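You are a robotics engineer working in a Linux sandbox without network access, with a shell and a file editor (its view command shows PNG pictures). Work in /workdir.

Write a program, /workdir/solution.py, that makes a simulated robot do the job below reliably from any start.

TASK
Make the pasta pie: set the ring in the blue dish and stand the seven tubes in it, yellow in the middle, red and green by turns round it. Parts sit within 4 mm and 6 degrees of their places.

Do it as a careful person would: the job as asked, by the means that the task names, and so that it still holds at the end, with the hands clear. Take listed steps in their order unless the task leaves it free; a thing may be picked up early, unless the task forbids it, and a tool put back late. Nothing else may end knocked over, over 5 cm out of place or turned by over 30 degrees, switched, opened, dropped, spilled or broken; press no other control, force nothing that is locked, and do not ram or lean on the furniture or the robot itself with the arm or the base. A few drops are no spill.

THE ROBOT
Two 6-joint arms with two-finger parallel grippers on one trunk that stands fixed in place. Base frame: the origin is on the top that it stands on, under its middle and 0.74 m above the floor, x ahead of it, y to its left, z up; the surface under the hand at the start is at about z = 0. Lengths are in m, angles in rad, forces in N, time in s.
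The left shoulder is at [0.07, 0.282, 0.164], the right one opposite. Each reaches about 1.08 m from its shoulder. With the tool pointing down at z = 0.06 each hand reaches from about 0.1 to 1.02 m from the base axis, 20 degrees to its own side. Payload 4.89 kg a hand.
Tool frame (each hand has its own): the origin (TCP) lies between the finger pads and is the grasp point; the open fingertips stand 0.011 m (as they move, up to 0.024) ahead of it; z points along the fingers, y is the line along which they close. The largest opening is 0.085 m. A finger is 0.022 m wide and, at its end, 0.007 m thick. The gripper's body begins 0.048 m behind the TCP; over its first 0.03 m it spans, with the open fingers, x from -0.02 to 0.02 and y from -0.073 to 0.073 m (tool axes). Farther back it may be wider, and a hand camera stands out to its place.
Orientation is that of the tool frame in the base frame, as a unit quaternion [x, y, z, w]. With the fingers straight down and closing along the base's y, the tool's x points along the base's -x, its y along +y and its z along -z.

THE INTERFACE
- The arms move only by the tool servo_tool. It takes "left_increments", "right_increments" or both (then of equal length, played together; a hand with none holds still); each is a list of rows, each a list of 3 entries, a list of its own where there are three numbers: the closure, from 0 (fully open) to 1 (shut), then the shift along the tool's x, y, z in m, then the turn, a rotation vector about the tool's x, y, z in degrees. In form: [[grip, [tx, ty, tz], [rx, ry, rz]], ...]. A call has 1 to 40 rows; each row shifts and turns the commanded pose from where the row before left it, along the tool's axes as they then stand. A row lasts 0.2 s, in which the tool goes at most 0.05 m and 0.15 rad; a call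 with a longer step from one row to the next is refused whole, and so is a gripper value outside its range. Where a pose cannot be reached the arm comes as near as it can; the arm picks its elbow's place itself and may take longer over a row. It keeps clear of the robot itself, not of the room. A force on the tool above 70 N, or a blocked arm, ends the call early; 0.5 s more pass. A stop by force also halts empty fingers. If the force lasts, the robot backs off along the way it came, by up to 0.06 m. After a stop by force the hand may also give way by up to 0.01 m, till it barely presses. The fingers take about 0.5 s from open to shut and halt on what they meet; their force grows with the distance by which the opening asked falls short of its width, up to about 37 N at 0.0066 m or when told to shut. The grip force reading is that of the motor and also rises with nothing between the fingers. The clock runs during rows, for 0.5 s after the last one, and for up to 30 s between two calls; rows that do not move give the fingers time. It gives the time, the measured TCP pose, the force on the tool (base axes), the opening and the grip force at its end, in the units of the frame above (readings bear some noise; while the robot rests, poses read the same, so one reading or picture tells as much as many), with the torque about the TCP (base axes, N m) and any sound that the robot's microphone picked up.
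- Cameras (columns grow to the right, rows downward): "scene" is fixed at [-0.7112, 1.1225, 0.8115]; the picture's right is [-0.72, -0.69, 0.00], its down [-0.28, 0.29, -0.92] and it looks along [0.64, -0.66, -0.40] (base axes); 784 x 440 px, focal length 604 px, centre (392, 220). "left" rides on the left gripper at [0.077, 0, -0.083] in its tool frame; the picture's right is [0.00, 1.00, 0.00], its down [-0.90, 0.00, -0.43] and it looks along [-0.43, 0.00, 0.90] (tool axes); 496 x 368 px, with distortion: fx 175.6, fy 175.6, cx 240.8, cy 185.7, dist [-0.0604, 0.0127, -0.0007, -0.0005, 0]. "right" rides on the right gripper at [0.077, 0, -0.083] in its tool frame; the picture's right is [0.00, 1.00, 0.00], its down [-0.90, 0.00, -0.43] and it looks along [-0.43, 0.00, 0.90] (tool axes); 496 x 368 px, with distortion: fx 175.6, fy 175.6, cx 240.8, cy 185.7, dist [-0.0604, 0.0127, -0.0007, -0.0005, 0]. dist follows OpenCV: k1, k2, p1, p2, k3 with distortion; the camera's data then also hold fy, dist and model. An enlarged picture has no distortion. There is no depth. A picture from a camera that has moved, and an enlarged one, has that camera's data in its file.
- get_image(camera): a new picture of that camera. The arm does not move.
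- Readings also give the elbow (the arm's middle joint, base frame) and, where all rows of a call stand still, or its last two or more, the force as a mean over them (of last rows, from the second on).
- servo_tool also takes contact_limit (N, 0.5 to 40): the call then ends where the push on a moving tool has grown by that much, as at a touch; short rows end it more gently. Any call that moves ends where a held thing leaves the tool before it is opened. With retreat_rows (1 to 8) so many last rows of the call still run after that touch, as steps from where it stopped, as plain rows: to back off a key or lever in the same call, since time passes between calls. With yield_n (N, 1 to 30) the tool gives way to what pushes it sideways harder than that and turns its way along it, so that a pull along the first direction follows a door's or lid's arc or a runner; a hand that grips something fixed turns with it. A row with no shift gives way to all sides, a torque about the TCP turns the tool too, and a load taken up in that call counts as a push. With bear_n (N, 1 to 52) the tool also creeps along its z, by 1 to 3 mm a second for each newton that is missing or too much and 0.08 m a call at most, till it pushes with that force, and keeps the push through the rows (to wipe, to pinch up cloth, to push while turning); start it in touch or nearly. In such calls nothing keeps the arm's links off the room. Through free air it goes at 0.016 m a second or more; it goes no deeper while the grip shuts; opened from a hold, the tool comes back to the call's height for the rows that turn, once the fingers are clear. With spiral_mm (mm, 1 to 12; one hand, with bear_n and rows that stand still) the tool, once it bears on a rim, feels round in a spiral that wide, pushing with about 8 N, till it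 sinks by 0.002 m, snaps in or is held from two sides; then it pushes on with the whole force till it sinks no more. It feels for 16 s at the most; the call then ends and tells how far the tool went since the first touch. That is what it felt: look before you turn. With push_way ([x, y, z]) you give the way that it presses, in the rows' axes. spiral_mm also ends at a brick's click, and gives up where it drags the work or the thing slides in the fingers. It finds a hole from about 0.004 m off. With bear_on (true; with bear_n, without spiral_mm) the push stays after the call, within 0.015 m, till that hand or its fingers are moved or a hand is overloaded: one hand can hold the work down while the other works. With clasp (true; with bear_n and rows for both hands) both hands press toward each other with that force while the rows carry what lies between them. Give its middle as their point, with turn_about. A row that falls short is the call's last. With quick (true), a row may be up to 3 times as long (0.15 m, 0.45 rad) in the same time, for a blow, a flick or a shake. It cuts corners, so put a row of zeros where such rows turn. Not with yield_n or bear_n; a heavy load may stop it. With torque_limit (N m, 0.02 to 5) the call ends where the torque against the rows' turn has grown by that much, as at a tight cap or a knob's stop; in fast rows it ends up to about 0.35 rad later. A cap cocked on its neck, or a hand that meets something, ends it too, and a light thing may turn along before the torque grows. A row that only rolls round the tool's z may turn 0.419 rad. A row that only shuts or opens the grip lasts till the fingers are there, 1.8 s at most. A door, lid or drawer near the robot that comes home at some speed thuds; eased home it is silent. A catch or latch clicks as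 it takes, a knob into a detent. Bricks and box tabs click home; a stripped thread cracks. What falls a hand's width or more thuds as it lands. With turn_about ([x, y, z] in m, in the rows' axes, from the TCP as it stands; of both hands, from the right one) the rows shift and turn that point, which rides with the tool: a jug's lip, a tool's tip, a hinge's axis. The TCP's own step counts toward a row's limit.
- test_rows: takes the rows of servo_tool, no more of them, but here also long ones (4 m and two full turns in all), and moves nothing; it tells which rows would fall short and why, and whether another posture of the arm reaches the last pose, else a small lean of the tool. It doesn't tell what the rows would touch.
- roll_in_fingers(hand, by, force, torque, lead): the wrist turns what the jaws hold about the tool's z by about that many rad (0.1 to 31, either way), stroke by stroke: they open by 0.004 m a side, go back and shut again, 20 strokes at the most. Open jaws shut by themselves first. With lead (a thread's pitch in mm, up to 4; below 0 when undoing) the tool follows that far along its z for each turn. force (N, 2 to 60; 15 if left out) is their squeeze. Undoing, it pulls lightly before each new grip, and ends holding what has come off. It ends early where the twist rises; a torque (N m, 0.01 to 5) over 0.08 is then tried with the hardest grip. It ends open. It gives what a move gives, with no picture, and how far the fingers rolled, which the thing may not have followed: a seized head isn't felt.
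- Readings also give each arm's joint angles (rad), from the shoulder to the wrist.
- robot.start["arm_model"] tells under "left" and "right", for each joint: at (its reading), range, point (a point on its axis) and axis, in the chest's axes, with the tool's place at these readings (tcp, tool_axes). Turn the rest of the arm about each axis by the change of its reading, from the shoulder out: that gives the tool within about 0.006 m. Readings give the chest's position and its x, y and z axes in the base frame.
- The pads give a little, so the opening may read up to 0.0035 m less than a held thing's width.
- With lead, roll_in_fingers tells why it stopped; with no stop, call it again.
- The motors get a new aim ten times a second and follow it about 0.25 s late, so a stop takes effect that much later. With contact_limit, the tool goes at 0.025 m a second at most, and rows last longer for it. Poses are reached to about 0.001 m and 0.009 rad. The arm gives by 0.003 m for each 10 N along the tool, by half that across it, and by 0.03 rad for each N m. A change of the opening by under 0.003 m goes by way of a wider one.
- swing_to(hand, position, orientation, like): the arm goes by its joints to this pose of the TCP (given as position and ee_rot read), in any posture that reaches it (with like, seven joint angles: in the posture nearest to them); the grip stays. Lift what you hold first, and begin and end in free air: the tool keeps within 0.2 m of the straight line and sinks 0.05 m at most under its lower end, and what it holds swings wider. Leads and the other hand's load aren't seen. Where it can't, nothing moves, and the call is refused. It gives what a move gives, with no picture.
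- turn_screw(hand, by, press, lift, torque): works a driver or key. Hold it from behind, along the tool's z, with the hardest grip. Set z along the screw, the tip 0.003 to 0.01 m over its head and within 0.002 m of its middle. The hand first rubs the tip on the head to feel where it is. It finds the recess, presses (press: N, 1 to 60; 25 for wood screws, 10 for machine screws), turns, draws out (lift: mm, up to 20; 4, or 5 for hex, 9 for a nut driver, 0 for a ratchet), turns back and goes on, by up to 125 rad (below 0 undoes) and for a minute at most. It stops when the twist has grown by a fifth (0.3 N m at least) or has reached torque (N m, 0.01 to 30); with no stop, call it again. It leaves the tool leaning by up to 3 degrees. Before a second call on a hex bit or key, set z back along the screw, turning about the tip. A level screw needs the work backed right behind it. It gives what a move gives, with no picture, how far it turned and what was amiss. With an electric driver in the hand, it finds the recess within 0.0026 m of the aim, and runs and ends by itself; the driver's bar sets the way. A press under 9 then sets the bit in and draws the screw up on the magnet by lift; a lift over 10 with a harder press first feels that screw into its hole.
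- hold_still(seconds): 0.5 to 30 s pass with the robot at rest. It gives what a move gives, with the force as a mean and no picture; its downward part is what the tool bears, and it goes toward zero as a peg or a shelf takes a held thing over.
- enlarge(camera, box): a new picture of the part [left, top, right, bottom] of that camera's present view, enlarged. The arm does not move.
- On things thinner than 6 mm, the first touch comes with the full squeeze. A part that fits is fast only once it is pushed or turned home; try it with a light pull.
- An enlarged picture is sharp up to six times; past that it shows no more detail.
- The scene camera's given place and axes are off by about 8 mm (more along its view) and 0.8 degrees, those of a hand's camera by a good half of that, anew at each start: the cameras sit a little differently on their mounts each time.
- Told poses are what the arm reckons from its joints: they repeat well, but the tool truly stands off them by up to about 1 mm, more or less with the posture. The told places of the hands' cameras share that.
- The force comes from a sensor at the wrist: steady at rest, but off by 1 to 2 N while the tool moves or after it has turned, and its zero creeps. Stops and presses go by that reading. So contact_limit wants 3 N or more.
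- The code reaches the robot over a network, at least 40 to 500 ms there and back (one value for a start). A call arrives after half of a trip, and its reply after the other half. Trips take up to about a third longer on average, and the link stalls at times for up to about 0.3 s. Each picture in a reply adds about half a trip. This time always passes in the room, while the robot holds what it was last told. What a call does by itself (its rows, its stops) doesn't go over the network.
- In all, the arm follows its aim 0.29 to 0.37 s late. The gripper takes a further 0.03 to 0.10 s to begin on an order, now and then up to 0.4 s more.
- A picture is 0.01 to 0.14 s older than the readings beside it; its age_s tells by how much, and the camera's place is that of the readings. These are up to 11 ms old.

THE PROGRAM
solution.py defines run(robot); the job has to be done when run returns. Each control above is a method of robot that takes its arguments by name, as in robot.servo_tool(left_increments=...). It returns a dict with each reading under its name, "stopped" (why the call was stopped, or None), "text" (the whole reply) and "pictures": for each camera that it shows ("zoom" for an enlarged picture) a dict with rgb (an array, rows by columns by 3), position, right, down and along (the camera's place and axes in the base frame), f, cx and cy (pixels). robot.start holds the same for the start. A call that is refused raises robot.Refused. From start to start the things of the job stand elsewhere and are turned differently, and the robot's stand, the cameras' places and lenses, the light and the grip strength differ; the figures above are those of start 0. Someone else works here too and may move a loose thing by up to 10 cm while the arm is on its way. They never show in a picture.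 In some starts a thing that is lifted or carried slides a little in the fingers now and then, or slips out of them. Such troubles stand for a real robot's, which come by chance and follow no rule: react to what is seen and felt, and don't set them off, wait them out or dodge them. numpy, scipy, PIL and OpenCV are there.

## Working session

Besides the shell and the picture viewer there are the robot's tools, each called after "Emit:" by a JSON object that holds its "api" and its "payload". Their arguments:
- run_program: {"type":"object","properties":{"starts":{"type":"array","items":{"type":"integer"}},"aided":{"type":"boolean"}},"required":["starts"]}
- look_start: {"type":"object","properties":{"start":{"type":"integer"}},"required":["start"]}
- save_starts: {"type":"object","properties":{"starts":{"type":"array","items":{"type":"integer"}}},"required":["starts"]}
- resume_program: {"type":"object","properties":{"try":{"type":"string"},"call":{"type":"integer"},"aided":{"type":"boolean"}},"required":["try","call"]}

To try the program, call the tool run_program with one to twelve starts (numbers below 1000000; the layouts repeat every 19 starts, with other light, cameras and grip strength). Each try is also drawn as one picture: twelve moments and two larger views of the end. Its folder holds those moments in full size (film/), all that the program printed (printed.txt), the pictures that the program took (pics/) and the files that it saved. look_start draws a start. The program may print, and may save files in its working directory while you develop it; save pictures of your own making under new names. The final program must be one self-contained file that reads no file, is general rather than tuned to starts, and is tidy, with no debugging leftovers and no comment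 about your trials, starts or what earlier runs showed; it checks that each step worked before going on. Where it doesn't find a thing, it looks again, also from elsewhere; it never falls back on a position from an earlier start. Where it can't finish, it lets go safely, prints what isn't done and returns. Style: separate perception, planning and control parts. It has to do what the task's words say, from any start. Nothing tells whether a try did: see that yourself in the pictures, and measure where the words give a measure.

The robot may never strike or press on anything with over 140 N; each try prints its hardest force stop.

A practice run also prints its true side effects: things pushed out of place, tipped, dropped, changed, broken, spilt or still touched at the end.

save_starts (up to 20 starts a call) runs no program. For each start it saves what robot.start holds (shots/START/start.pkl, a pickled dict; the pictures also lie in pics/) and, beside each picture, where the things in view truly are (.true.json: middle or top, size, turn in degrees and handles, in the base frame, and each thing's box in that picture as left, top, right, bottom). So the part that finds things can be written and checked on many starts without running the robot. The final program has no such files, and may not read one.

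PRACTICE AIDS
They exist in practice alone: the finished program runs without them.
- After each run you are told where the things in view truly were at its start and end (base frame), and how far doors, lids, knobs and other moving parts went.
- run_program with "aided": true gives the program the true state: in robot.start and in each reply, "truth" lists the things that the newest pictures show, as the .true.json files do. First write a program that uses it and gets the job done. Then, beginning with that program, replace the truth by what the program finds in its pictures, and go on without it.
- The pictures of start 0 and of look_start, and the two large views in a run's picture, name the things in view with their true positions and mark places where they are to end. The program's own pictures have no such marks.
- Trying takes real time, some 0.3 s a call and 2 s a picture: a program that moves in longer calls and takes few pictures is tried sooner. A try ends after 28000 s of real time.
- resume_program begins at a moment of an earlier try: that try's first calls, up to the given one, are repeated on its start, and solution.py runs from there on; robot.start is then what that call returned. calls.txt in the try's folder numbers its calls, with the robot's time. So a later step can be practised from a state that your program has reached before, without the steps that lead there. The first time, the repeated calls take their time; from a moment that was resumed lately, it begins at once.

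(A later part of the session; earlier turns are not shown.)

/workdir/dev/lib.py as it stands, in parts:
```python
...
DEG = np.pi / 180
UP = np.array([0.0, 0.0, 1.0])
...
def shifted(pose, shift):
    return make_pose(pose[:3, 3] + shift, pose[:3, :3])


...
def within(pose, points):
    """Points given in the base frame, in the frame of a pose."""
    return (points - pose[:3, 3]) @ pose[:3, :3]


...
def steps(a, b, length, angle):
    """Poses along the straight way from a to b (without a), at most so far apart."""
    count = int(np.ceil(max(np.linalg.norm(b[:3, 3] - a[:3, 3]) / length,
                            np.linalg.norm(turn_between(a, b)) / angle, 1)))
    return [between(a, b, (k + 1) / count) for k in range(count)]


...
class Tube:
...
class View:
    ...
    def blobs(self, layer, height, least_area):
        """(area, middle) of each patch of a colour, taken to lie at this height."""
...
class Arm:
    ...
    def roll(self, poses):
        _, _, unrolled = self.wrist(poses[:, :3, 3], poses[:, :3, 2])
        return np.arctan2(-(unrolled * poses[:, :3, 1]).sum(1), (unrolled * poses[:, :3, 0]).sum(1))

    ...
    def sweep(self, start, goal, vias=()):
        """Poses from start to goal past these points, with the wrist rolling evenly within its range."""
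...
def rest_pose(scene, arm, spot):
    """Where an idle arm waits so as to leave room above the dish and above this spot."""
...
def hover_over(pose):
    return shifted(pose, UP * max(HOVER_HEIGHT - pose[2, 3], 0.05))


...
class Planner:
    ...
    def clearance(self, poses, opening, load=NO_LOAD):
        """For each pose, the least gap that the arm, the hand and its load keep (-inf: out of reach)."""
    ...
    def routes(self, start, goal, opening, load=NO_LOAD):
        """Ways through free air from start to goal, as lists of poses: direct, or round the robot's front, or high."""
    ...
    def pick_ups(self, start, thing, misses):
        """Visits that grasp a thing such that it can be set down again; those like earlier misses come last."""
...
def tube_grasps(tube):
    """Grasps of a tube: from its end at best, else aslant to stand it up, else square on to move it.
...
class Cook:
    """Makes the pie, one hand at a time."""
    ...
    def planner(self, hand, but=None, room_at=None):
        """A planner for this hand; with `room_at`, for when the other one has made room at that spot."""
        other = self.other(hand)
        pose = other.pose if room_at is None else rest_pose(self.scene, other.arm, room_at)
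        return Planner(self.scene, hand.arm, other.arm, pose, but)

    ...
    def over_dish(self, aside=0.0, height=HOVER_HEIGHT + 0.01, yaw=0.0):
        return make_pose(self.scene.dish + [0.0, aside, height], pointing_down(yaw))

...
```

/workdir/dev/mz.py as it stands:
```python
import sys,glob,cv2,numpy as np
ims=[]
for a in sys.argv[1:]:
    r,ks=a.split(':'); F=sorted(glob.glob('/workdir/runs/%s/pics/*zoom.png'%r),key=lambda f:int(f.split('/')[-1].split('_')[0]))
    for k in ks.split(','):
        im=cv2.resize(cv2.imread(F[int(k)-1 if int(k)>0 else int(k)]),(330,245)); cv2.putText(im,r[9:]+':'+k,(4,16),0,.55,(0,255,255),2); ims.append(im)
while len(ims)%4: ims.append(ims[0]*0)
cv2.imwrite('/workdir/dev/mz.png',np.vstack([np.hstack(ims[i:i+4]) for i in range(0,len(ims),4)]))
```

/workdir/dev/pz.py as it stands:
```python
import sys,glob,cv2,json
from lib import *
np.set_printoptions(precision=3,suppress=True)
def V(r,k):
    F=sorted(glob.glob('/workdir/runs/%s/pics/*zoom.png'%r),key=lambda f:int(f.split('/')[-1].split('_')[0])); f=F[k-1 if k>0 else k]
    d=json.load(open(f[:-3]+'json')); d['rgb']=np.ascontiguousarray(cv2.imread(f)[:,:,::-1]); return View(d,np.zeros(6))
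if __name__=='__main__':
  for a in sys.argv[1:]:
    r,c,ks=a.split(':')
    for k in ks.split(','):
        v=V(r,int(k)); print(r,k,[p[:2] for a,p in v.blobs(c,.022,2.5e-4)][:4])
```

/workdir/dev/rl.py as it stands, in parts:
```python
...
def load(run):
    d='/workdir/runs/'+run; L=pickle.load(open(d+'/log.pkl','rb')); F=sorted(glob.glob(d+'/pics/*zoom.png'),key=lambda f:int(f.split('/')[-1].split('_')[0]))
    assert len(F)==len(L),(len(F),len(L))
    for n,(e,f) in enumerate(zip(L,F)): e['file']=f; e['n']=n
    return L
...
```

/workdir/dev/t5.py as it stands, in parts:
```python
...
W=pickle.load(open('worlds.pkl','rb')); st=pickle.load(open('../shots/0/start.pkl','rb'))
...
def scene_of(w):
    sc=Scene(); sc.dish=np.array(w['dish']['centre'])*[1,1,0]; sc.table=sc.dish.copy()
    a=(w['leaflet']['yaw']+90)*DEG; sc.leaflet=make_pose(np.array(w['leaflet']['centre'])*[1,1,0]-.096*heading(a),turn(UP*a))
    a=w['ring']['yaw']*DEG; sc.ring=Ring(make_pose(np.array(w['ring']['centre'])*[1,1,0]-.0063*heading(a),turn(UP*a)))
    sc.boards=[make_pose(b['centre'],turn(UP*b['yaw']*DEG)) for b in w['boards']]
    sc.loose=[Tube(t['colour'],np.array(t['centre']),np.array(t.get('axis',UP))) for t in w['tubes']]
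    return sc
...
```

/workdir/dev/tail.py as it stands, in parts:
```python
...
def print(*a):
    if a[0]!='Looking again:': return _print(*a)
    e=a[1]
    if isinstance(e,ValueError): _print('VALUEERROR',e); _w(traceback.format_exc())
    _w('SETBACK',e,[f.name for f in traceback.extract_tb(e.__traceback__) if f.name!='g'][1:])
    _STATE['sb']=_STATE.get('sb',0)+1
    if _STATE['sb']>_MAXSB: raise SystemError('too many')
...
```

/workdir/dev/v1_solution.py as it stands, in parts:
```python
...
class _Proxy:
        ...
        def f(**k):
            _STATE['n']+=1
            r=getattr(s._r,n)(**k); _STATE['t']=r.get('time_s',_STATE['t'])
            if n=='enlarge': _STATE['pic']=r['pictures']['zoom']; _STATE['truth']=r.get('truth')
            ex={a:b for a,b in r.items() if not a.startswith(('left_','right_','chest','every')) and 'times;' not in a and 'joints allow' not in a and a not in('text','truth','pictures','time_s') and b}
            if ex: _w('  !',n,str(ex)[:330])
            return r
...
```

View /workdir/dev/mz.png

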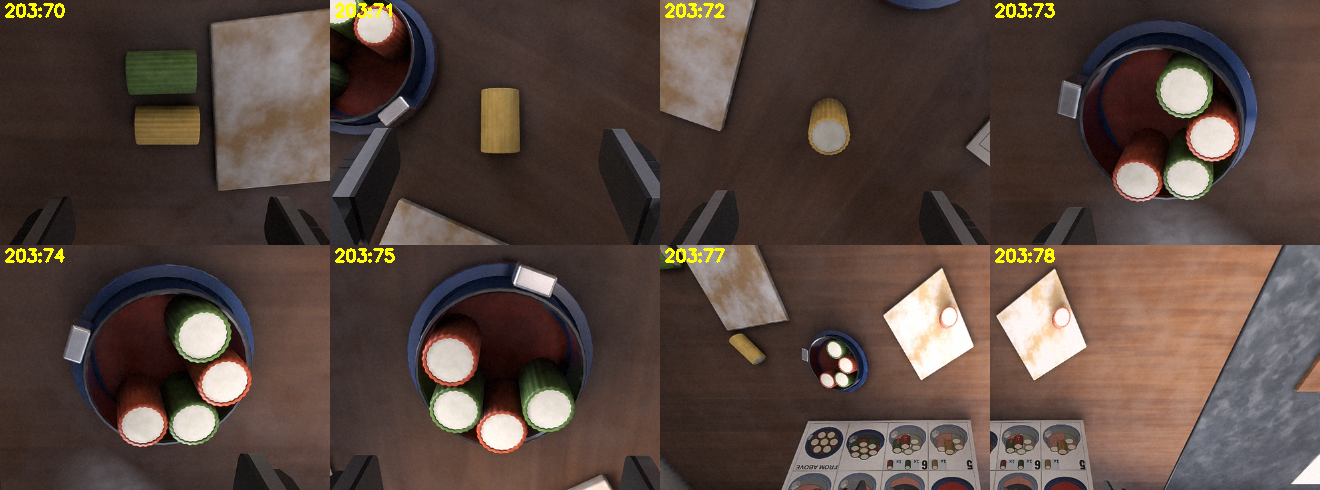

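```bash
cd /workdir/runs; for p in 025_start203:37 025_start203:72 025_start203:86 025_start206:32 025_start206:72 025_start206:83; do awk -v k=${p#*:} -v p=$p 'BEGIN{printf p": "} {if($4=="enlarge")n++; if(n==k && $4=="servo_tool")printf "%.1f ",$2-t; t=$2} END{print ""}' ${p%:*}/calls.txt; done; grep -h -B4 "SETBACK the fingers do not hold" 01[4-7]_*/trace.txt 020_*/trace.txt 02[34]_*/trace.txt | grep -E "set_opening|SETBACK|sound|stopped" | sed 's/-> None at\[[^]]*\]//; s/SETBACK the fingers do not hold what they should/SB/' | cut -c1-150 | head -60
```

```text
025_start203:37: 1.1 1.4 3.0 2.7 1.4 2.3 1.4 2.8 
025_start203:72: 1.6 1.3 3.0 2.8 2.0 2.5 1.3 3.1 
025_start203:86: 1.5 1.4 2.9 2.8 1.6 1.7 2.4 
025_start206:32: 6.9 1.4 3.7 2.6 1.3 1.2 1.6 5.7 
025_start206:72: 1.0 1.3 2.2 2.7 1.2 1.3 1.4 2.8 3.9 
025_start206:83: 1.1 1.4 2.9 2.6 1.3 1.6 4.4 
 211  390.1 set_opening left 0.0500  w50.0 F[0.4, 0.6, 0.1] 
 214  397.6 set_opening left 0.0220  w29.6 F[0.1, 0.7, 2.6] 
 215  399.6 SB ['next_step', 'stand_in_pie', 'take', 'check_hold']
 282  537.0 set_opening left 0.0500  w50.3 F[-0.1, 0.9, -0.4] 
 285  544.3 set_opening left 0.0220  w29.6 F[1.1, -0.1, -0.1] 
 286  546.3 SB ['take', 'check_hold']
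 203  303.5 set_opening left 0.0500  w50.5 F[1.4, 0.7, -0.2] 
 206  310.7 set_opening left 0.0220  w22.5 F[0.6, 0.2, -0.1] 
 206  310.7 SB ['next_step', 'stand_in_pie', 'take', 'check_hold']
 148  238.0 set_opening left 0.0220  w29.9 F[-0.6, 0.2, -0.2] 
 149  240.5   ! servo_tool {'stopped': 'stopped in row 5 (left hand): the held thing left the tool; the commanded pose is now the measured one'}
 149  240.5 SB ['next_step', 'stand_in_pie', 'take', 'check_hold']
  99  139.7 set_opening right 0.0000  w0.0 F[-0.4, 0.3, 0.2] 
  99  139.7 SB ['next_step', 'set_ring', 'take', 'check_hold']
 174  273.8 set_opening right 0.0500  w50.4 F[1.9, -2.9, -0.4] 
 177  281.3 set_opening right 0.0220  w22.3 F[0.2, -0.2, 0.3] 
 177  281.3 SB ['next_step', 'stand_in_pie', 'take', 'check_hold']
  88  124.5 set_opening left 0.0300  w30.4 F[2.9, 1.0, 6.8] 
  91  132.5 set_opening left 0.0000  w4.2 F[-0.3, -0.4, 0.2] 
  92  134.2 SB ['next_step', 'set_ring', 'take', 'check_hold']
 325  470.0 set_opening right 0.0500  w50.0 F[0.2, 0.6, -1.0] 
 328  476.9 set_opening right 0.0220  w22.0 F[0.7, -0.6, 0.4] 
 328  476.9 SB ['next_step', 'stand_in_pie', 'take', 'check_hold']
 360  505.8 set_opening right 0.0300  w30.0 F[0.5, -0.1, -0.8] 
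 363  513.6 set_opening right 0.0000  w16.3 F[0.3, 0.2, 0.7] 
 363  513.6 SB ['take', 'check_hold']
 210  364.4 set_opening right 0.0300  w29.9 F[-1.2, -1.3, 2.6] 
 213  372.6 set_opening right 0.0000  w4.1 F[-0.6, -0.2, 0.4] 
 214  374.7 SB ['take', 'check_hold']
  82  110.6 set_opening right 0.0300  w30.0 F[0.7, -2.8, -0.2] 
  85  118.2 set_opening right 0.0000  w0.0 F[0.1, -0.3, -0.1] 
  85  118.2 SB ['take', 'check_hold']
 323  597.2 set_opening left 0.0220  w29.6 F[0.7, -0.1, -0.1] 
 325  600.2 SB ['next_step', 'add_tube', 'stand_in_pie', 'take', 'check_hold']
 360  661.0 set_opening left 0.0220  w29.6 F[0.1, 0.3, 0.3] 
 361  663.5   ! servo_tool {'stopped': 'stopped in row 5 (left hand): the held thing left the tool; the commanded pose is now the measured one'}
 361  663.5 SB ['next_step', 'add_tube', 'stand_in_pie', 'take', 'check_hold']
 437  791.5   ! servo_tool {'stopped': 'stopped in row 6 (right hand): the held thing left the tool; the commanded pose is now the measured one'}
 438  793.4 SB ['next_step', 'add_tube', 'stand_in_pie', 'look_at_held', 'check_hold']
 287  488.1 SB ['next_step', 'add_tube', 'stand_in_pie', 'insert', 'check_hold']
  91  120.9 set_opening left 0.0300  w30.4 F[1.3, -0.9, 0.8] 
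  94  128.8 set_opening left 0.0000  w0.0 F[0.6, 0.0, -0.4] 
  94  128.8 SB ['next_step', 'add_ring', 'set_ring', 'take', 'check_hold']
 218  313.4 set_opening right 0.0220  w29.6 F[0.2, 0.0, 0.2] 
 220  316.8 SB ['next_step', 'add_tube', 'stand_in_pie', 'take', 'check_hold']
  99  128.5 set_opening right 0.0300  w30.0 F[-0.8, 0.4, 0.0] 
 102  136.1 set_opening right 0.0000  w0.0 F[-0.2, 0.0, -0.1] 
 102  136.1 SB ['next_step', 'add_ring', 'set_ring', 'take', 'check_hold']
 364  503.8 SB ['next_step', 'add_tube', 'stand_in_pie', 'insert', 'check_hold']
 166  279.8 SB ['next_step', 'add_tube', 'stand_in_pie', 'insert', 'check_hold']
 265  439.9 SB ['next_step', 'add_tube', 'stand_in_pie', 'look_at_held', 'check_hold']
 372  637.1 SB ['next_step', 'add_tube', 'stand_in_pie', 'look_at_held', 'check_hold']
 618 1105.7 set_opening left 0.0500  w50.4 F[0.7, -0.7, -1.8] 
 621 1113.4 set_opening left 0.0220  w29.0 F[0.4, 0.1, -0.2] 
 622 1115.4 SB ['next_step', 'add_tube', 'stand_in_pie', 'take', 'check_hold']
 102  153.7 set_opening right 0.0000  w4.1 F[0.2, -0.7, 0.3] 
 104  156.5 SB ['next_step', 'add_ring', 'set_ring', 'take', 'check_hold']
 338  513.2   ! servo_tool {'stopped': "stopped in row 12 (right hand): the force on the tool changed by as much as was asked; the commanded pose now 
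 338  513.2 SB ['next_step', 'add_tube', 'stand_in_pie', 'insert', 'check_hold']
 128  240.6 set_opening right 0.0220  w29.6 F[0.1, -0.2, 0.1] 
```

Emit:
{"api": "run_program", "payload": {"starts": [212,213,214,215,216,217,218,31415,27182,16180,57721,70710]}}

```text
start 212: the program ran to its end; ended at 5396 s after 2618 calls; force stops 0; side effects: none; picture: runs/026_start212/film.png
truly, at the start (base frame, m): baking ring middle [0.304, 0.29, 0.017], turned -44.0 degrees; filled pasta tube middle [0.26, -0.341, 0.024], turned 78.0 degrees; filled pasta tube middle [0.263, 0.161, 0.034], turned 81.0 degrees; filled pasta tube middle [0.351, -0.028, 0.024], turned 108.0 degrees; filled pasta tube middle [0.2, -0.225, 0.034], turned -98.0 degrees; filled pasta tube middle [0.137, -0.098, 0.024], turned 95.0 degrees; filled pasta tube middle [0.264, -0.215, 0.024], turned -50.0 degrees; filled pasta tube middle [0.179, -0.331, 0.034], turned 159.0 degrees; leaflet middle [0.522, -0.084, 0.133], turned -83.0 degrees; iron pie dish middle [0.255, -0.089, 0.009], turned -90.0 degrees
truly, at the end (base frame, m): baking ring middle [0.254, -0.095, 0.025], turned -109.0 degrees; filled pasta tube middle [0.255, -0.089, 0.032], turned 100.0 degrees; filled pasta tube middle [0.263, 0.161, 0.034], turned 81.0 degrees; filled pasta tube middle [0.281, -0.072, 0.032], turned 103.0 degrees; filled pasta tube middle [0.254, -0.058, 0.032], turned -77.0 degrees; filled pasta tube middle [0.228, -0.075, 0.032], turned 25.0 degrees; filled pasta tube middle [0.282, -0.104, 0.032], turned -76.0 degrees; filled pasta tube middle [0.58, -0.35, 0.024], turned -64.0 degrees; leaflet middle [0.522, -0.084, 0.133], turned -83.0 degrees; floured board middle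 [0.275, 0.108, 0.005], turned -98.0 degrees
Looking again: the fingers do not hold what they should
Not done: green tubes not in place: 1; red tubes not in place: 1

start 213: the program ran to its end; ended at 1438 s after 720 calls; force stops 0; side effects: none; picture: runs/026_start213/film.png
truly, at the start (base frame, m): baking ring middle [0.216, 0.276, 0.017], turned -121.0 degrees; filled pasta tube middle [0.515, -0.303, 0.024], turned 150.0 degrees; filled pasta tube middle [0.152, -0.008, 0.024], turned -80.0 degrees; filled pasta tube middle [0.405, -0.015, 0.015], turned -171.0 degrees; filled pasta tube middle [0.325, -0.171, 0.015], turned 15.0 degrees; filled pasta tube middle [0.219, -0.086, 0.024], turned 111.0 degrees; filled pasta tube middle [0.456, -0.166, 0.024], turned 121.0 degrees; filled pasta tube middle [0.244, -0.224, 0.024], turned 113.0 degrees; leaflet middle [0.605, -0.046, 0.133], turned -95.0 degrees; floured board middle [0.355, -0.264, 0.005], turned -90.0 degrees; floured board middle [0.38, 0.094, 0.005], turned -82.0 degrees; iron pie dish middle [0.355, -0.089, 0.009], turned -90.0 degrees
truly, at the end (base frame, m): baking ring middle [0.353, -0.093, 0.025], turned -112.0 degrees; filled pasta tube middle [0.355, -0.088, 0.032], turned -93.0 degrees; filled pasta tube middle [0.383, -0.104, 0.032], turned -105.0 degrees; filled pasta tube middle [0.354, -0.119, 0.032], turned -133.0 degrees; filled pasta tube middle [0.604, -0.365, 0.015], turned -147.0 degrees; filled pasta tube middle [0.382, -0.072, 0.032], turned 130.0 degrees; filled pasta tube middle [0.355, -0.057, 0.032], turned 129.0 degrees; filled pasta tube middle [0.328, -0.074, 0.032], turned -178.0 degrees; floured board middle [0.355, -0.264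, 0.005], turned -90.0 degrees; leaflet middle [0.605, -0.046, 0.133], turned -95.0 degrees; iron pie dish middle [0.355, -0.089, 0.009], turned -90.0 degrees; floured board middle [0.38, 0.094, 0.005], turned -82.0 degrees
Looking again: the fingers do not hold what they should
Looking again: there is no clear way for the arm
Looking again: there is no clear way for the arm
Looking again: there is no clear way for the arm
Looking again: there is no clear way for the arm
Looking again: there is no clear way for the arm
Looking again: there is no clear way for the arm
Looking again: there is no clear way for the arm
Not done: red tubes not in place: 1

start 214: the program ran to its end; ended at 720 s after 387 calls; force stops 0; side effects: none; picture: runs/026_start214/film.png
truly, at the start (base frame, m): baking ring middle [0.178, 0.287, 0.017], turned 61.0 degrees; filled pasta tube middle [0.368, -0.322, 0.034], turned 30.0 degrees; filled pasta tube middle [0.249, 0.096, 0.024], turned -62.0 degrees; filled pasta tube middle [0.387, 0.153, 0.034], turned 138.0 degrees; filled pasta tube middle [0.219, -0.034, 0.024], turned -176.0 degrees; filled pasta tube middle [0.391, 0.053, 0.034], turned -162.0 degrees; filled pasta tube middle [0.356, -0.193, 0.015], turned 177.0 degrees; filled pasta tube middle [0.223, -0.202, 0.024], turned -170.0 degrees; leaflet middle [0.621, -0.161, 0.133], turned -92.0 degrees; floured board middle [0.372, 0.104, 0.005], turned -77.0 degrees; floured board middle [0.328, -0.279, 0.005], turned -99.0 degrees
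truly, at the end (base frame, m): baking ring middle [0.352, -0.094, 0.025], turned -108.0 degrees; filled pasta tube middle [0.354, -0.088, 0.032], turned 64.0 degrees; filled pasta tube middle [0.379, -0.104, 0.032], turned -53.0 degrees; filled pasta tube middle [0.328, -0.073, 0.032], turned 77.0 degrees; filled pasta tube middle [0.354, -0.058, 0.032], turned 129.0 degrees; filled pasta tube middle [0.381, -0.073, 0.032], turned -177.0 degrees; filled pasta tube middle [0.328, -0.103, 0.032], turned -120.0 degrees; filled pasta tube middle [0.353, -0.119, 0.032], turned 130.0 degrees; leaflet middle [0.621, -0.161, 0.133], turned -92.0 degrees; floured board middle [0.328, -0.28, 0.005], turned -99.0 degrees; floured board middle [0.372, 0.104, 0.005], turned -77.0 degrees; iron pie dish middle [0.355, -0.089, 0.009], turned -90.0 degrees
Looking again: the fingers do not hold what they should
The pasta pie is made.

start 215: the program ran to its end; ended at 581 s after 384 calls; force stops 0; side effects: none; picture: runs/026_start215/film.png
truly, at the start (base frame, m): baking ring middle [0.348, 0.313, 0.017], turned 24.0 degrees; filled pasta tube middle [0.424, -0.395, 0.024], turned 157.0 degrees; filled pasta tube middle [0.171, -0.012, 0.024], turned 52.0 degrees; filled pasta tube middle [0.379, 0.054, 0.034], turned -167.0 degrees; filled pasta tube middle [0.244, -0.217, 0.015], turned -91.0 degrees; filled pasta tube middle [0.25, -0.11, 0.024], turned 116.0 degrees; filled pasta tube middle [0.421, -0.184, 0.034], turned -168.0 degrees; filled pasta tube middle [0.184, -0.248, 0.024], turned 98.0 degrees; leaflet middle [0.605, -0.037, 0.133], turned -83.0 degrees; floured board middle [0.377, 0.099, 0.005], turned -110.0 degrees;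 iron pie dish middle [0.355, -0.089, 0.009], turned -90.0 degrees; floured board middle [0.367, -0.241, 0.005], turned -83.0 degrees
truly, at the end (base frame, m): baking ring middle [0.354, -0.094, 0.025], turned -110.0 degrees; filled pasta tube middle [0.355, -0.088, 0.032], turned -161.0 degrees; filled pasta tube middle [0.383, -0.105, 0.032], turned 42.0 degrees; filled pasta tube middle [0.328, -0.073, 0.032], turned -127.0 degrees; filled pasta tube middle [0.329, -0.104, 0.032], turned -4.0 degrees; filled pasta tube middle [0.382, -0.073, 0.032], turned 135.0 degrees; filled pasta tube middle [0.355, -0.059, 0.032], turned -163.0 degrees; filled pasta tube middle [0.355, -0.119, 0.032], turned 114.0 degrees; floured board middle [0.367, -0.241, 0.005], turned -83.0 degrees; floured board middle [0.377, 0.099, 0.005], turned -110.0 degrees; leaflet middle [0.605, -0.037, 0.133], turned -83.0 degrees; iron pie dish middle [0.355, -0.089, 0.009], turned -90.0 degrees
Looking again: the fingers do not hold what they should
The pasta pie is made.

start 216: the program ran to its end; ended at 532 s after 348 calls; force stops 0; side effects: none; picture: runs/026_start216/film.png
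truly, at the start (base frame, m): baking ring middle [0.205, 0.283, 0.017], turned 119.0 degrees; filled pasta tube middle [0.312, -0.298, 0.034], turned 59.0 degrees; filled pasta tube middle [0.147, -0.007, 0.024], turned -6.0 degrees; filled pasta tube middle [0.364, 0.038, 0.034], turned 80.0 degrees; filled pasta tube middle [0.166, -0.306, 0.015], turned 118.0 degrees; filled pasta tube middle [0.19, -0.066, 0.024], turned -166.0 degrees; filled pasta tube middle [0.291, -0.229, 0.034], turned -87.0 degrees; filled pasta tube middle [0.432, -0.426, 0.024], turned -78.0 degrees; leaflet middle [0.586, -0.051, 0.133], turned -79.0 degrees; floured board middle [0.362, 0.083, 0.005], turned -86.0 degrees; iron pie dish middle [0.355, -0.089, 0.009], turned -90.0 degrees; floured board middle [0.256, -0.258, 0.005], turned -69.0 degrees
truly, at the end (base frame, m): baking ring middle [0.353, -0.094, 0.025], turned -109.0 degrees; filled pasta tube middle [0.354, -0.088, 0.032], turned 68.0 degrees; filled pasta tube middle [0.382, -0.105, 0.032], turned 34.0 degrees; filled pasta tube middle [0.381, -0.073, 0.032], turned 65.0 degrees; filled pasta tube middle [0.329, -0.104, 0.032], turned -65.0 degrees; filled pasta tube middle [0.327, -0.073, 0.032], turned -95.0 degrees; filled pasta tube middle [0.355, -0.056, 0.032], turned -112.0 degrees; filled pasta tube middle [0.355, -0.121, 0.032], turned 1.0 degrees; leaflet middle [0.586, -0.051, 0.133], turned -79.0 degrees; floured board middle [0.256, -0.258, 0.005], turned -69.0 degrees; iron pie dish middle [0.355, -0.089, 0.009], turned -90.0 degrees; floured board middle [0.362, 0.083, 0.005], turned -86.0 degrees
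The pasta pie is made.

start 217: the program ran to its end; ended at 764 s after 405 calls; force stops 0; side effects: none; picture: runs/026_start217/film.png
truly, at the start (base frame, m): baking ring middle [0.408, 0.368, 0.017], turned 123.0 degrees; filled pasta tube middle [0.491, -0.366, 0.015], turned 84.0 degrees; filled pasta tube middle [0.245, 0.187, 0.015], turned 174.0 degrees; filled pasta tube middle [0.338, 0.079, 0.034], turned 59.0 degrees; filled pasta tube middle [0.378, -0.311, 0.034], turned 40.0 degrees; filled pasta tube middle [0.228, 0.101, 0.034], turned 148.0 degrees; filled pasta tube middle [0.457, -0.285, 0.024], turned -103.0 degrees; filled pasta tube middle [0.281, -0.188, 0.024], turned -61.0 degrees; leaflet middle [0.628, -0.131, 0.133], turned -86.0 degrees; floured board middle [0.371, -0.309, 0.005], turned -90.0 degrees; iron pie dish middle [0.355, -0.089, 0.009], turned -90.0 degrees; floured board middle [0.279, 0.086, 0.005], turned -91.0 degrees
truly, at the end (base frame, m): baking ring middle [0.352, -0.095, 0.025], turned -111.0 degrees; filled pasta tube middle [0.354, -0.089, 0.032], turned -71.0 degrees; filled pasta tube middle [0.354, -0.057, 0.032], turned -149.0 degrees; filled pasta tube middle [0.38, -0.073, 0.032], turned 49.0 degrees; filled pasta tube middle [0.381, -0.105, 0.032], turned 110.0 degrees; filled pasta tube middle [0.329, -0.074, 0.032], turned 119.0 degrees; filled pasta tube middle [0.328, -0.103, 0.032], turned -132.0 degrees; filled pasta tube middle [0.355, -0.12, 0.032], turned -18.0 degrees; floured board middle [0.371, -0.309, 0.005], turned -90.0 degrees; leaflet middle [0.628, -0.131, 0.133], turned -86.0 degrees; iron pie dish middle [0.355, -0.089, 0.009], turned -90.0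 degrees; floured board middle [0.279, 0.086, 0.005], turned -91.0 degrees
Looking again: stopped in row 9 (right hand): the held thing left the tool; the commanded pose is now the measured one
The pasta pie is made.

start 218: the program ran to its end; ended at 566 s after 379 calls; force stops 0; side effects: none; picture: runs/026_start218/film.png
truly, at the start (base frame, m): baking ring middle [0.191, 0.171, 0.017], turned 5.0 degrees; filled pasta tube middle [0.317, -0.377, 0.024], turned -167.0 degrees; filled pasta tube middle [0.368, 0.228, 0.015], turned -10.0 degrees; filled pasta tube middle [0.444, 0.126, 0.034], turned -153.0 degrees; filled pasta tube middle [0.298, -0.16, 0.034], turned 101.0 degrees; filled pasta tube middle [0.37, 0.123, 0.034], turned 91.0 degrees; filled pasta tube middle [0.318, -0.215, 0.034], turned -178.0 degrees; filled pasta tube middle [0.318, -0.313, 0.024], turned 24.0 degrees; leaflet middle [0.612, -0.036, 0.133], turned -93.0 degrees; floured board middle [0.377, 0.116, 0.005], turned -94.0 degrees; iron pie dish middle [0.355, -0.039, 0.009], turned -90.0 degrees; floured board middle [0.296, -0.203, 0.005], turned -86.0 degrees
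truly, at the end (base frame, m): baking ring middle [0.353, -0.045, 0.025], turned -111.0 degrees; filled pasta tube middle [0.353, -0.038, 0.032], turned -173.0 degrees; filled pasta tube middle [0.328, -0.055, 0.032], turned -34.0 degrees; filled pasta tube middle [0.327, -0.023, 0.032], turned -153.0 degrees; filled pasta tube middle [0.381, -0.055, 0.032], turned 111.0 degrees; filled pasta tube middle [0.381, -0.024, 0.032], turned 86.0 degrees; filled pasta tube middle [0.355, -0.008, 0.032], turned 159.0 degrees; filled pasta tube middle [0.355, -0.071, 0.032], turned 71.0 degrees; floured board middle [0.296, -0.203, 0.005], turned -86.0 degrees; floured board middle [0.377, 0.116, 0.005], turned -94.0 degrees; leaflet middle [0.612, -0.036, 0.133], turned -93.0 degrees; iron pie dish middle [0.355, -0.039, 0.009], turned -90.0 degrees
Looking again: the fingers do not hold what they should
The pasta pie is made.

start 31415: the program ran to its end; ended at 607 s after 354 calls; force stops 0; side effects: none; picture: runs/026_start31415/film.png
truly, at the start (base frame, m): baking ring middle [0.408, 0.368, 0.017], turned 123.0 degrees; filled pasta tube middle [0.491, -0.366, 0.015], turned 84.0 degrees; filled pasta tube middle [0.245, 0.187, 0.015], turned 174.0 degrees; filled pasta tube middle [0.338, 0.079, 0.034], turned 59.0 degrees; filled pasta tube middle [0.378, -0.311, 0.034], turned 40.0 degrees; filled pasta tube middle [0.228, 0.101, 0.034], turned 148.0 degrees; filled pasta tube middle [0.457, -0.285, 0.024], turned -103.0 degrees; filled pasta tube middle [0.281, -0.188, 0.024], turned -61.0 degrees; leaflet middle [0.628, -0.131, 0.133], turned -86.0 degrees; floured board middle [0.279, 0.086, 0.005], turned -91.0 degrees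; floured board middle [0.371, -0.309, 0.005], turned -90.0 degrees; iron pie dish middle [0.355, -0.089, 0.009], turned -90.0 degrees
truly, at the end (base frame, m): baking ring middle [0.353, -0.094, 0.025], turned -108.0 degrees; filled pasta tube middle [0.354, -0.088, 0.032], turned 124.0 degrees; filled pasta tube middle [0.327, -0.104, 0.032], turned -174.0 degrees; filled pasta tube middle [0.38, -0.071, 0.032], turned 50.0 degrees; filled pasta tube middle [0.353, -0.058, 0.032], turned 30.0 degrees; filled pasta tube middle [0.327, -0.074, 0.032], turned 119.0 degrees; filled pasta tube middle [0.381, -0.103, 0.032], turned -33.0 degrees; filled pasta tube middle [0.355, -0.118, 0.032], turned -54.0 degrees; floured board middle [0.371, -0.309, 0.005], turned -90.0 degrees; leaflet middle [0.628, -0.131, 0.133], turned -86.0 degrees; iron pie dish middle [0.355, -0.089, 0.009], turned -90.0 degrees; floured board middle [0.279, 0.086, 0.005], turned -91.0 degrees
The pasta pie is made.

start 27182: the program ran to its end; ended at 648 s after 368 calls; force stops 0; side effects: none; picture: runs/026_start27182/film.png
truly, at the start (base frame, m): baking ring middle [0.214, 0.329, 0.017], turned -177.0 degrees; filled pasta tube middle [0.303, -0.373, 0.024], turned -171.0 degrees; filled pasta tube middle [0.155, 0.18, 0.034], turned -103.0 degrees; filled pasta tube middle [0.312, 0.081, 0.024], turned -171.0 degrees; filled pasta tube middle [0.08, -0.123, 0.015], turned -109.0 degrees; filled pasta tube middle [0.156, 0.12, 0.034], turned 70.0 degrees; filled pasta tube middle [0.277, -0.14, 0.024], turned -122.0 degrees; filled pasta tube middle [0.137, -0.27, 0.034], turned 161.0 degrees; leaflet middle [0.518, 0.025, 0.133], turned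 -86.0 degrees
truly, at the end (base frame, m): baking ring middle [0.253, -0.045, 0.025], turned -109.0 degrees; filled pasta tube middle [0.254, -0.039, 0.032], turned -115.0 degrees; filled pasta tube middle [0.281, -0.056, 0.032], turned -138.0 degrees; filled pasta tube middle [0.281, -0.024, 0.032], turned -176.0 degrees; filled pasta tube middle [0.228, -0.056, 0.032], turned -9.0 degrees; filled pasta tube middle [0.228, -0.024, 0.032], turned 60.0 degrees; filled pasta tube middle [0.254, -0.007, 0.032], turned -111.0 degrees; filled pasta tube middle [0.255, -0.069, 0.032], turned 66.0 degrees; leaflet middle [0.518, 0.025, 0.133], turned -86.0 degrees
The pasta pie is made.

start 16180: the program ran to its end; ended at 583 s after 391 calls; force stops 0; side effects: none; picture: runs/026_start16180/film.png
truly, at the start (base frame, m): baking ring middle [0.243, 0.279, 0.017], turned 137.0 degrees; filled pasta tube middle [0.407, -0.255, 0.024], turned -144.0 degrees; filled pasta tube middle [0.126, 0.121, 0.024], turned 121.0 degrees; filled pasta tube middle [0.409, 0.076, 0.024], turned -28.0 degrees; filled pasta tube middle [0.152, -0.162, 0.024], turned 19.0 degrees; filled pasta tube middle [0.19, -0.039, 0.024], turned -60.0 degrees; filled pasta tube middle [0.327, -0.248, 0.034], turned -77.0 degrees; filled pasta tube middle [0.283, -0.389, 0.024], turned -2.0 degrees; leaflet middle [0.583, -0.033, 0.133], turned -96.0 degrees; floured board middle [0.305, 0.086, 0.005], turned -90.0 degrees; floured board middle [0.306, -0.291, 0.005], turned -87.0 degrees
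truly, at the end (base frame, m): baking ring middle [0.303, -0.094, 0.025], turned -110.0 degrees; filled pasta tube middle [0.305, -0.088, 0.032], turned -117.0 degrees; filled pasta tube middle [0.332, -0.104, 0.032], turned 116.0 degrees; filled pasta tube middle [0.331, -0.073, 0.032], turned -47.0 degrees; filled pasta tube middle [0.305, -0.057, 0.032], turned 58.0 degrees; filled pasta tube middle [0.277, -0.073, 0.032], turned 9.0 degrees; filled pasta tube middle [0.277, -0.104, 0.032], turned -63.0 degrees; filled pasta tube middle [0.305, -0.119, 0.032], turned 58.0 degrees; floured board middle [0.306, -0.291, 0.005], turned -87.0 degrees; leaflet middle [0.583, -0.033, 0.133], turned -96.0 degrees; iron pie dish middle [0.305, -0.089, 0.009], turned -90.0 degrees; floured board middle [0.305, 0.086, 0.005], turned -90.0 degrees
The pasta pie is made.

start 57721: the program ran to its end; ended at 535 s after 330 calls; force stops 0; side effects: none; picture: runs/026_start57721/film.png
truly, at the start (base frame, m): baking ring middle [0.261, 0.346, 0.017], turned -45.0 degrees; filled pasta tube middle [0.478, -0.201, 0.015], turned -92.0 degrees; filled pasta tube middle [0.235, 0.092, 0.024], turned -32.0 degrees; filled pasta tube middle [0.428, 0.102, 0.034], turned -94.0 degrees; filled pasta tube middle [0.333, -0.16, 0.034], turned -94.0 degrees; filled pasta tube middle [0.351, 0.081, 0.034], turned -67.0 degrees; filled pasta tube middle [0.403, -0.165, 0.034], turned -94.0 degrees; filled pasta tube middle [0.227, -0.202, 0.024], turned 44.0 degrees; leaflet middle [0.604, -0.06, 0.133], turned -88.0 degrees; floured board middle [0.365, -0.194, 0.005], turned -94.0 degrees; floured board middle [0.395, 0.136, 0.005], turned -94.0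 degrees; iron pie dish middle [0.355, -0.039, 0.009], turned -90.0 degrees
truly, at the end (base frame, m): baking ring middle [0.354, -0.045, 0.025], turned -109.0 degrees; filled pasta tube middle [0.355, -0.04, 0.032], turned -146.0 degrees; filled pasta tube middle [0.328, -0.055, 0.032], turned -53.0 degrees; filled pasta tube middle [0.381, -0.023, 0.032], turned -105.0 degrees; filled pasta tube middle [0.382, -0.054, 0.032], turned -104.0 degrees; filled pasta tube middle [0.327, -0.025, 0.032], turned -26.0 degrees; filled pasta tube middle [0.355, -0.009, 0.032], turned -89.0 degrees; filled pasta tube middle [0.356, -0.071, 0.032], turned 51.0 degrees; floured board middle [0.365, -0.194, 0.005], turned -94.0 degrees; floured board middle [0.395, 0.136, 0.005], turned -94.0 degrees; leaflet middle [0.604, -0.06, 0.133], turned -88.0 degrees; iron pie dish middle [0.355, -0.039, 0.009], turned -90.0 degrees
The pasta pie is made.

start 70710: the program ran to its end; ended at 559 s after 438 calls; force stops 0; side effects: none; picture: runs/026_start70710/film.png
truly, at the start (base frame, m): baking ring middle [0.243, 0.279, 0.017], turned 137.0 degrees; filled pasta tube middle [0.407, -0.255, 0.024], turned -144.0 degrees; filled pasta tube middle [0.126, 0.121, 0.024], turned 121.0 degrees; filled pasta tube middle [0.409, 0.076, 0.024], turned -28.0 degrees; filled pasta tube middle [0.152, -0.162, 0.024], turned 19.0 degrees; filled pasta tube middle [0.19, -0.039, 0.024], turned -60.0 degrees; filled pasta tube middle [0.327, -0.248, 0.034], turned -77.0 degrees; filled pasta tube middle [0.283, -0.389, 0.024], turned -2.0 degrees; leaflet middle [0.583, -0.033, 0.133], turned -96.0 degrees; floured board middle [0.305, 0.086, 0.005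], turned -90.0 degrees
truly, at the end (base frame, m): baking ring middle [0.302, -0.094, 0.025], turned -110.0 degrees; filled pasta tube middle [0.305, -0.089, 0.032], turned -116.0 degrees; filled pasta tube middle [0.332, -0.104, 0.032], turned 116.0 degrees; filled pasta tube middle [0.332, -0.073, 0.032], turned -44.0 degrees; filled pasta tube middle [0.304, -0.056, 0.032], turned 58.0 degrees; filled pasta tube middle [0.277, -0.074, 0.032], turned 3.0 degrees; filled pasta tube middle [0.277, -0.106, 0.032], turned -71.0 degrees; filled pasta tube middle [0.304, -0.12, 0.032], turned 48.0 degrees; floured board middle [0.306, -0.291, 0.005], turned -87.0 degrees; leaflet middle [0.583, -0.033, 0.133], turned -96.0 degrees; iron pie dish middle [0.305, -0.089, 0.009], turned -90.0 degrees; floured board middle [0.305, 0.086, 0.005], turned -90.0 degrees
Looking again: the fingers do not hold what they should
The pasta pie is made.
```

View /workdir/runs/026_start212/film.png

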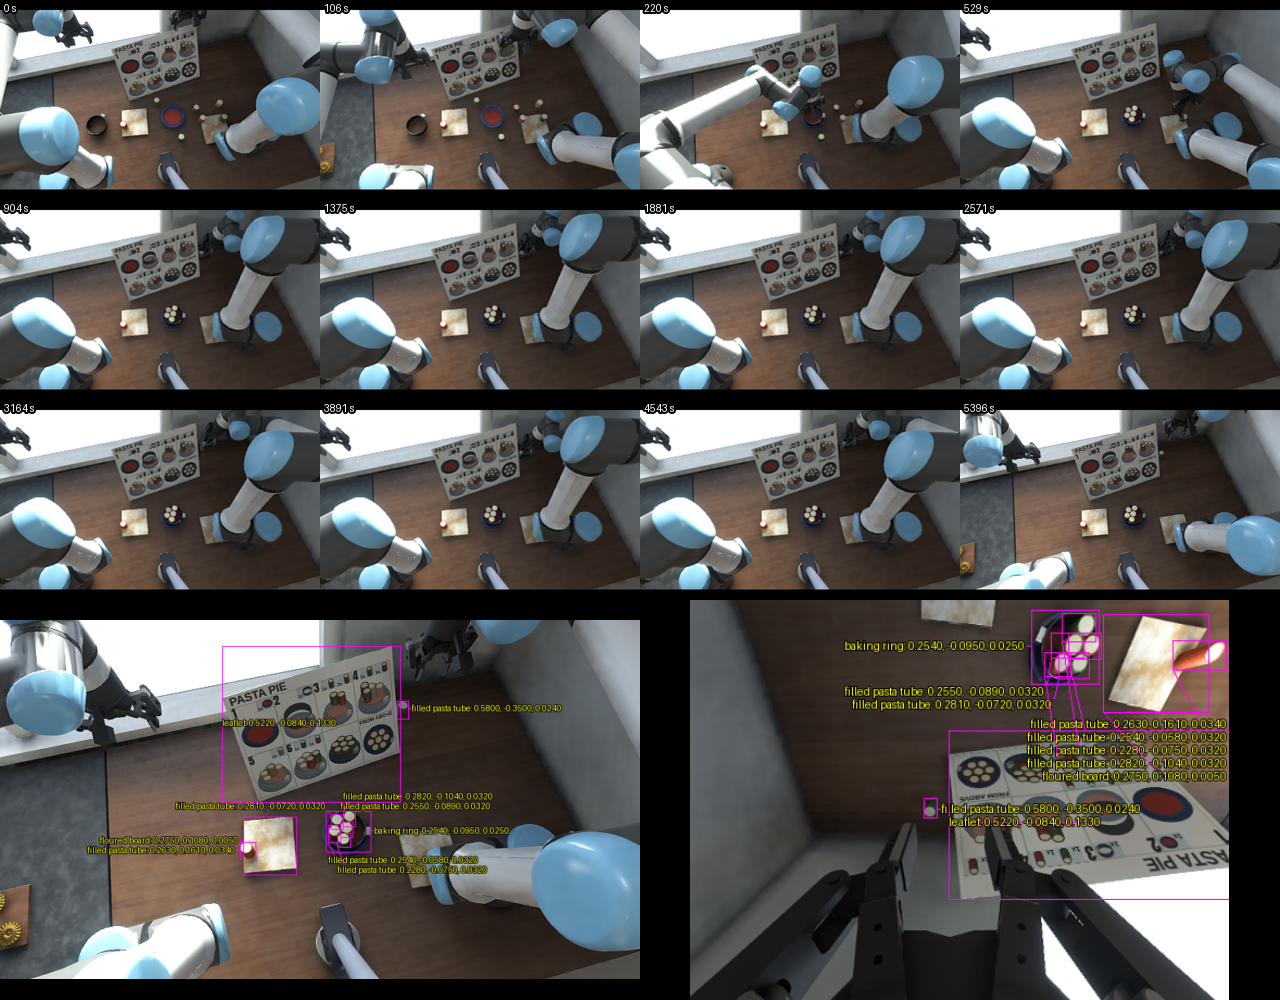

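```bash
cd /workdir/runs; for r in 026_start212 026_start213; do echo $r; head -720 $r/calls.txt | awk '{s=substr($4,1,1); if(s=="e")printf "E%d ",++n; else if(s=="s") printf "s"; else printf "."} END{print ""}' | sed 's/.*E58 //' | cut -c1-760; done
```

```text
026_start212
.s.sE59 .ssssss.sE60 E61 sssssss.s.sE62 .sE63 .s.sE64 .ssssss.sE65 E66 sssssss.s.sE67 .sE68 .s.sE69 .sE70 .....................................sE71 .....................................ssssss.sE72 E73 sssssss.sE74 .sE75 .sE76 .ssssss.sssss.sE77 .ssssss.sssss.sE78 .ssssss.sssss.sE79 .ssssss.sssss.sE80 .ssssss.sssss.sE81 .ssssss.sssss.sE82 .ssssss.sssss.sE83 .ssssss.sssss.sE84 .ssssss.sssss.sE85 .ssssss.sssss.sE86 .ssssss.sssss.sE87 .ssssss.sssss.sE88 .ssssss.sssss.sE89 .ssssss.sssss.sE90 .ssssss.sssss.sE91 .ssssss.sssss.sE92 .ssssss.sssss.sE93 .ssssss.sssss.sE94 .ssssss.sssss.sE95 .ssssss.sssss.sE96 .ssssss.sssss.sE97 .ssssss
026_start213
sssssss.s.sE59 .sE60 .s.sE61 .sE62 .sE63 .ssssss.sE64 E65 sssssss.sE66 .sE67 .sE68 .ssssss.sssss.ssE69 .sE70 .sE71 .ssssss.sE72 E73 sssssss.sE74 .sE75 .sE76 .ssssss.ssssss.ssE77 .sE78 .sE79 .ssssss.sssss.sE80 .ssssss.sssss.sE81 .ssssss.sssss.sE82 .ssssss.sssss.sE83 .ssssss.sssss.sE84 .ssssss.sssss.sE85 .ssssss.sssss.sE86 .ssssss.sssss.sE87 .ssssss.sssss.sE88 .ssssss.sssss.sE89 .ssssss.sssss.sE90 .ssssss.sssss.sE91 .ssssss.sssss.sE92 .ssssss.sssss.sE93 .ssssss.sssss.sE94 .ssssss.sssss.sE95 .ssssss.sssss.sE96 .ssssss.sssss.sE97 .ssssss.sssss.sE98 .ssssss.sssss.sE99 .ssssss.sssss.sE100 .ssssss.sssss.sE101 .ssssssssssssss.s
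```

```bash
cd /workdir/dev; cat > t23.py <<'E'
from t5 import *
from pz import V
c=Cook(R); h=c.hands[1]
def pose(r,k):
    v=V(r,k); 
    return v
import glob,json
def tool(r,k):
    F=sorted(glob.glob('/workdir/runs/%s/pics/*zoom.json'%r),key=lambda f:int(f.split('/')[-1].split('_')[0])); return json.load(open(F[k-1]))
print(tool('026_start213',101))
for r,col,ks in (('026_start212','green',(76,77,78,79,80)),('026_start213','red',(79,80,81,82,83,99,100,101))):
    for k in ks:
        v=V(r,k); print(r,k,v.position,[p[:2] for a,p in v.blobs(col,.022,2.5e-4)][:3])
for s,p,ax in ((3,[.58,-.35,.024],UP),(4,[.604,-.365,.024],UP)):
    c.scene=sc=scene_of(W[s]); th=Tube('red',np.array(p),ax); sc.loose=[th]; sc.ring=None
    print(sc.leaflet[:3,3], within(sc.leaflet,th.centre))
    P=c.planner(h,th,th.centre)
    for g in itertools.islice(P.pick_ups(rest_pose(sc,h.arm,sc.dish),th,[]),0,12,3): print('  ',g.cost,g.rest_pitch/DEG,g.pose[:3,0],g.pose[:3,2])
    G=[g for g in tube_grasps(th) if g.cost<.01]; print(P.clearance([g.pose for g in G],.05)*1000//1)
E
python3 t23.py;  python3 mz.py 026_start213:79,80,100,101
```

```text
{'position': [0.545, -0.2893, 0.2387], 'right': [0.7055, 0.7087, -0.0013], 'down': [0.7053, -0.7021, 0.0984], 'along': [0.0689, -0.0704, -0.9951], 'f': 427.7, 'cx': 248.3, 'cy': 150.1, 'age_s': 0.081}
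026_start212 76 [ 0.174 -0.335  0.247] [array([ 0.177, -0.333])]
026_start212 77 [ 0.573 -0.455  0.186] [array([ 0.546, -0.356])]
026_start212 78 [ 0.552 -0.455  0.185] [array([ 0.578, -0.355])]
026_start212 79 [ 0.552 -0.454  0.186] [array([ 0.578, -0.356])]
026_start212 80 [ 0.552 -0.455  0.186] [array([ 0.579, -0.356])]
026_start213 79 [ 0.551 -0.283  0.24 ] [array([ 0.569, -0.311])]
026_start213 80 [ 0.544 -0.29   0.239] [array([ 0.567, -0.313])]
026_start213 81 [ 0.544 -0.288  0.238] [array([ 0.567, -0.312])]
026_start213 82 [ 0.544 -0.289  0.238] [array([ 0.567, -0.313])]
026_start213 83 [ 0.544 -0.29   0.239] [array([ 0.567, -0.312])]
026_start213 99 [ 0.545 -0.289  0.239] [array([ 0.567, -0.312])]
026_start213 100 [ 0.544 -0.289  0.239] [array([ 0.567, -0.313])]
026_start213 101 [ 0.545 -0.289  0.239] [array([ 0.567, -0.312])]
[ 0.427 -0.096  0.   ] [ 0.121 -0.271  0.024]
   3.285025659709546 -20.0 [-0.243 -0.908 -0.342] [ 0.089  0.33  -0.94 ]
   3.285025659709546 -20.0 [-0.243 -0.908 -0.342] [ 0.089  0.33  -0.94 ]
   3.285025659709546 -20.0 [-0.243 -0.908 -0.342] [ 0.089  0.33  -0.94 ]
   3.3018384494173376 -20.0 [ 0.    -0.94  -0.342] [ 0.     0.342 -0.94 ]
[ -6.  -5.  -5.  -7.  -7.  nan  nan  -7. -10. -10. -10.  -9.  -1.  -8. -10.  -8.  -7.  -6.  -1.  -7. -10.  -8.  -7.  -1.]
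[ 0.509 -0.038  0.   ] [ 0.123 -0.318  0.024]
   0.0003963881355787156 0.0 [-0.966  0.259  0.   ] [ 0.  0. -1.]
   0.0003963881355787156 0.0 [-0.966  0.259  0.   ] [ 0.  0. -1.]
   0.0003963881355787156 0.0 [-0.966  0.259  0.   ] [ 0.  0. -1.]
   0.0006469639215448078 0.0 [-1.  0.  0.] [ 0.  0. -1.]
[39. 39. 36. 28. 31. nan nan 25. 23. 14. 10.  9.  3.  2. 10. 27. 31. 26. 24. 25. 23. 32. 39. 38.]/workdir/dev/t23.py:19: RuntimeWarning: invalid value encountered in floor_divide
  G=[g for g in tube_grasps(th) if g.cost<.01]; print(P.clearance([g.pose for g in G],.05)*1000//1)
```

View /workdir/dev/mz.png

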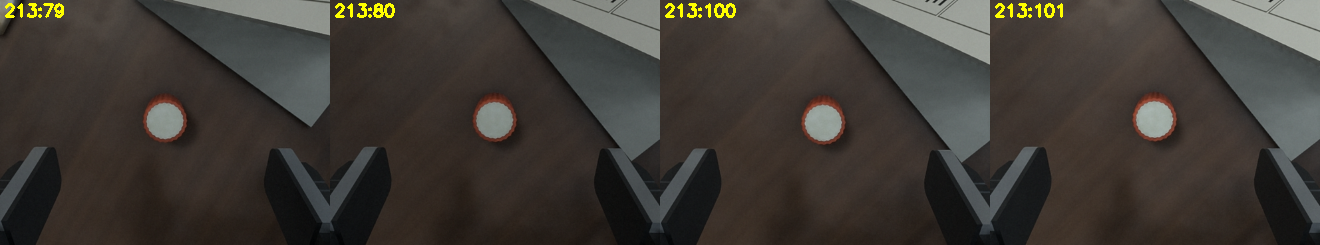

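```bash
cd /workdir/dev; cat > t24.py <<'E'
from t5 import *
c=Cook(R); h=c.hands[1]
c.scene=sc=scene_of(W[4]); th=Tube('red',np.array([.567,-.312,.024])); sc.loose=[th]; sc.ring=None
P=c.planner(h,th,th.centre)
g=min((g for g in tube_grasps(th)),key=lambda g:np.linalg.norm((hover_over(g.pose)@h.camera)[:3,3]-[0.545, -0.2893, 0.2387]))
a=hover_over(g.pose); print(a[:3], (a@h.camera)[:3,3], h.arm.roll(a[None])/DEG)
b=c.over_dish(.03)
print(len(list(P.routes(a,b,.085))), P.clearance([a,b],.085))
print(P.clearance(steps(a,shifted(a,UP*.25),.03,1),.085)*1000)
print(P.clearance(h.arm.sweep(a,b,[[*a[:2,3],.36],[*b[:2,3],.36]]),.085)*1000)
print(P.clearance(h.arm.sweep(shifted(a,UP*.225),shifted(b,UP*.215)),.085)*1000)
E
python3 t24.py
```

```text
[[-0.66  0.71 -0.24  0.57]
 [ 0.66  0.71  0.24 -0.32]
 [ 0.34  0.   -0.94  0.14]] [ 0.54 -0.29  0.24] [34.21]
0 [0.   0.13]
[-4.18 -6.2   1.35  6.2  24.42 38.26 57.46 81.75 86.45]
[ -6.51  -4.     2.93  23.25  39.84  65.35  86.86  99.46 117.17 137.69 160.1  183.5  184.12 179.27 174.87 171.74 170.5  170.85 172.87 176.7  182.52 167.18 134.  ]
[ 93.37 110.03 129.86 151.84 175.2  185.19 179.58 174.38 170.73 169.72]
```

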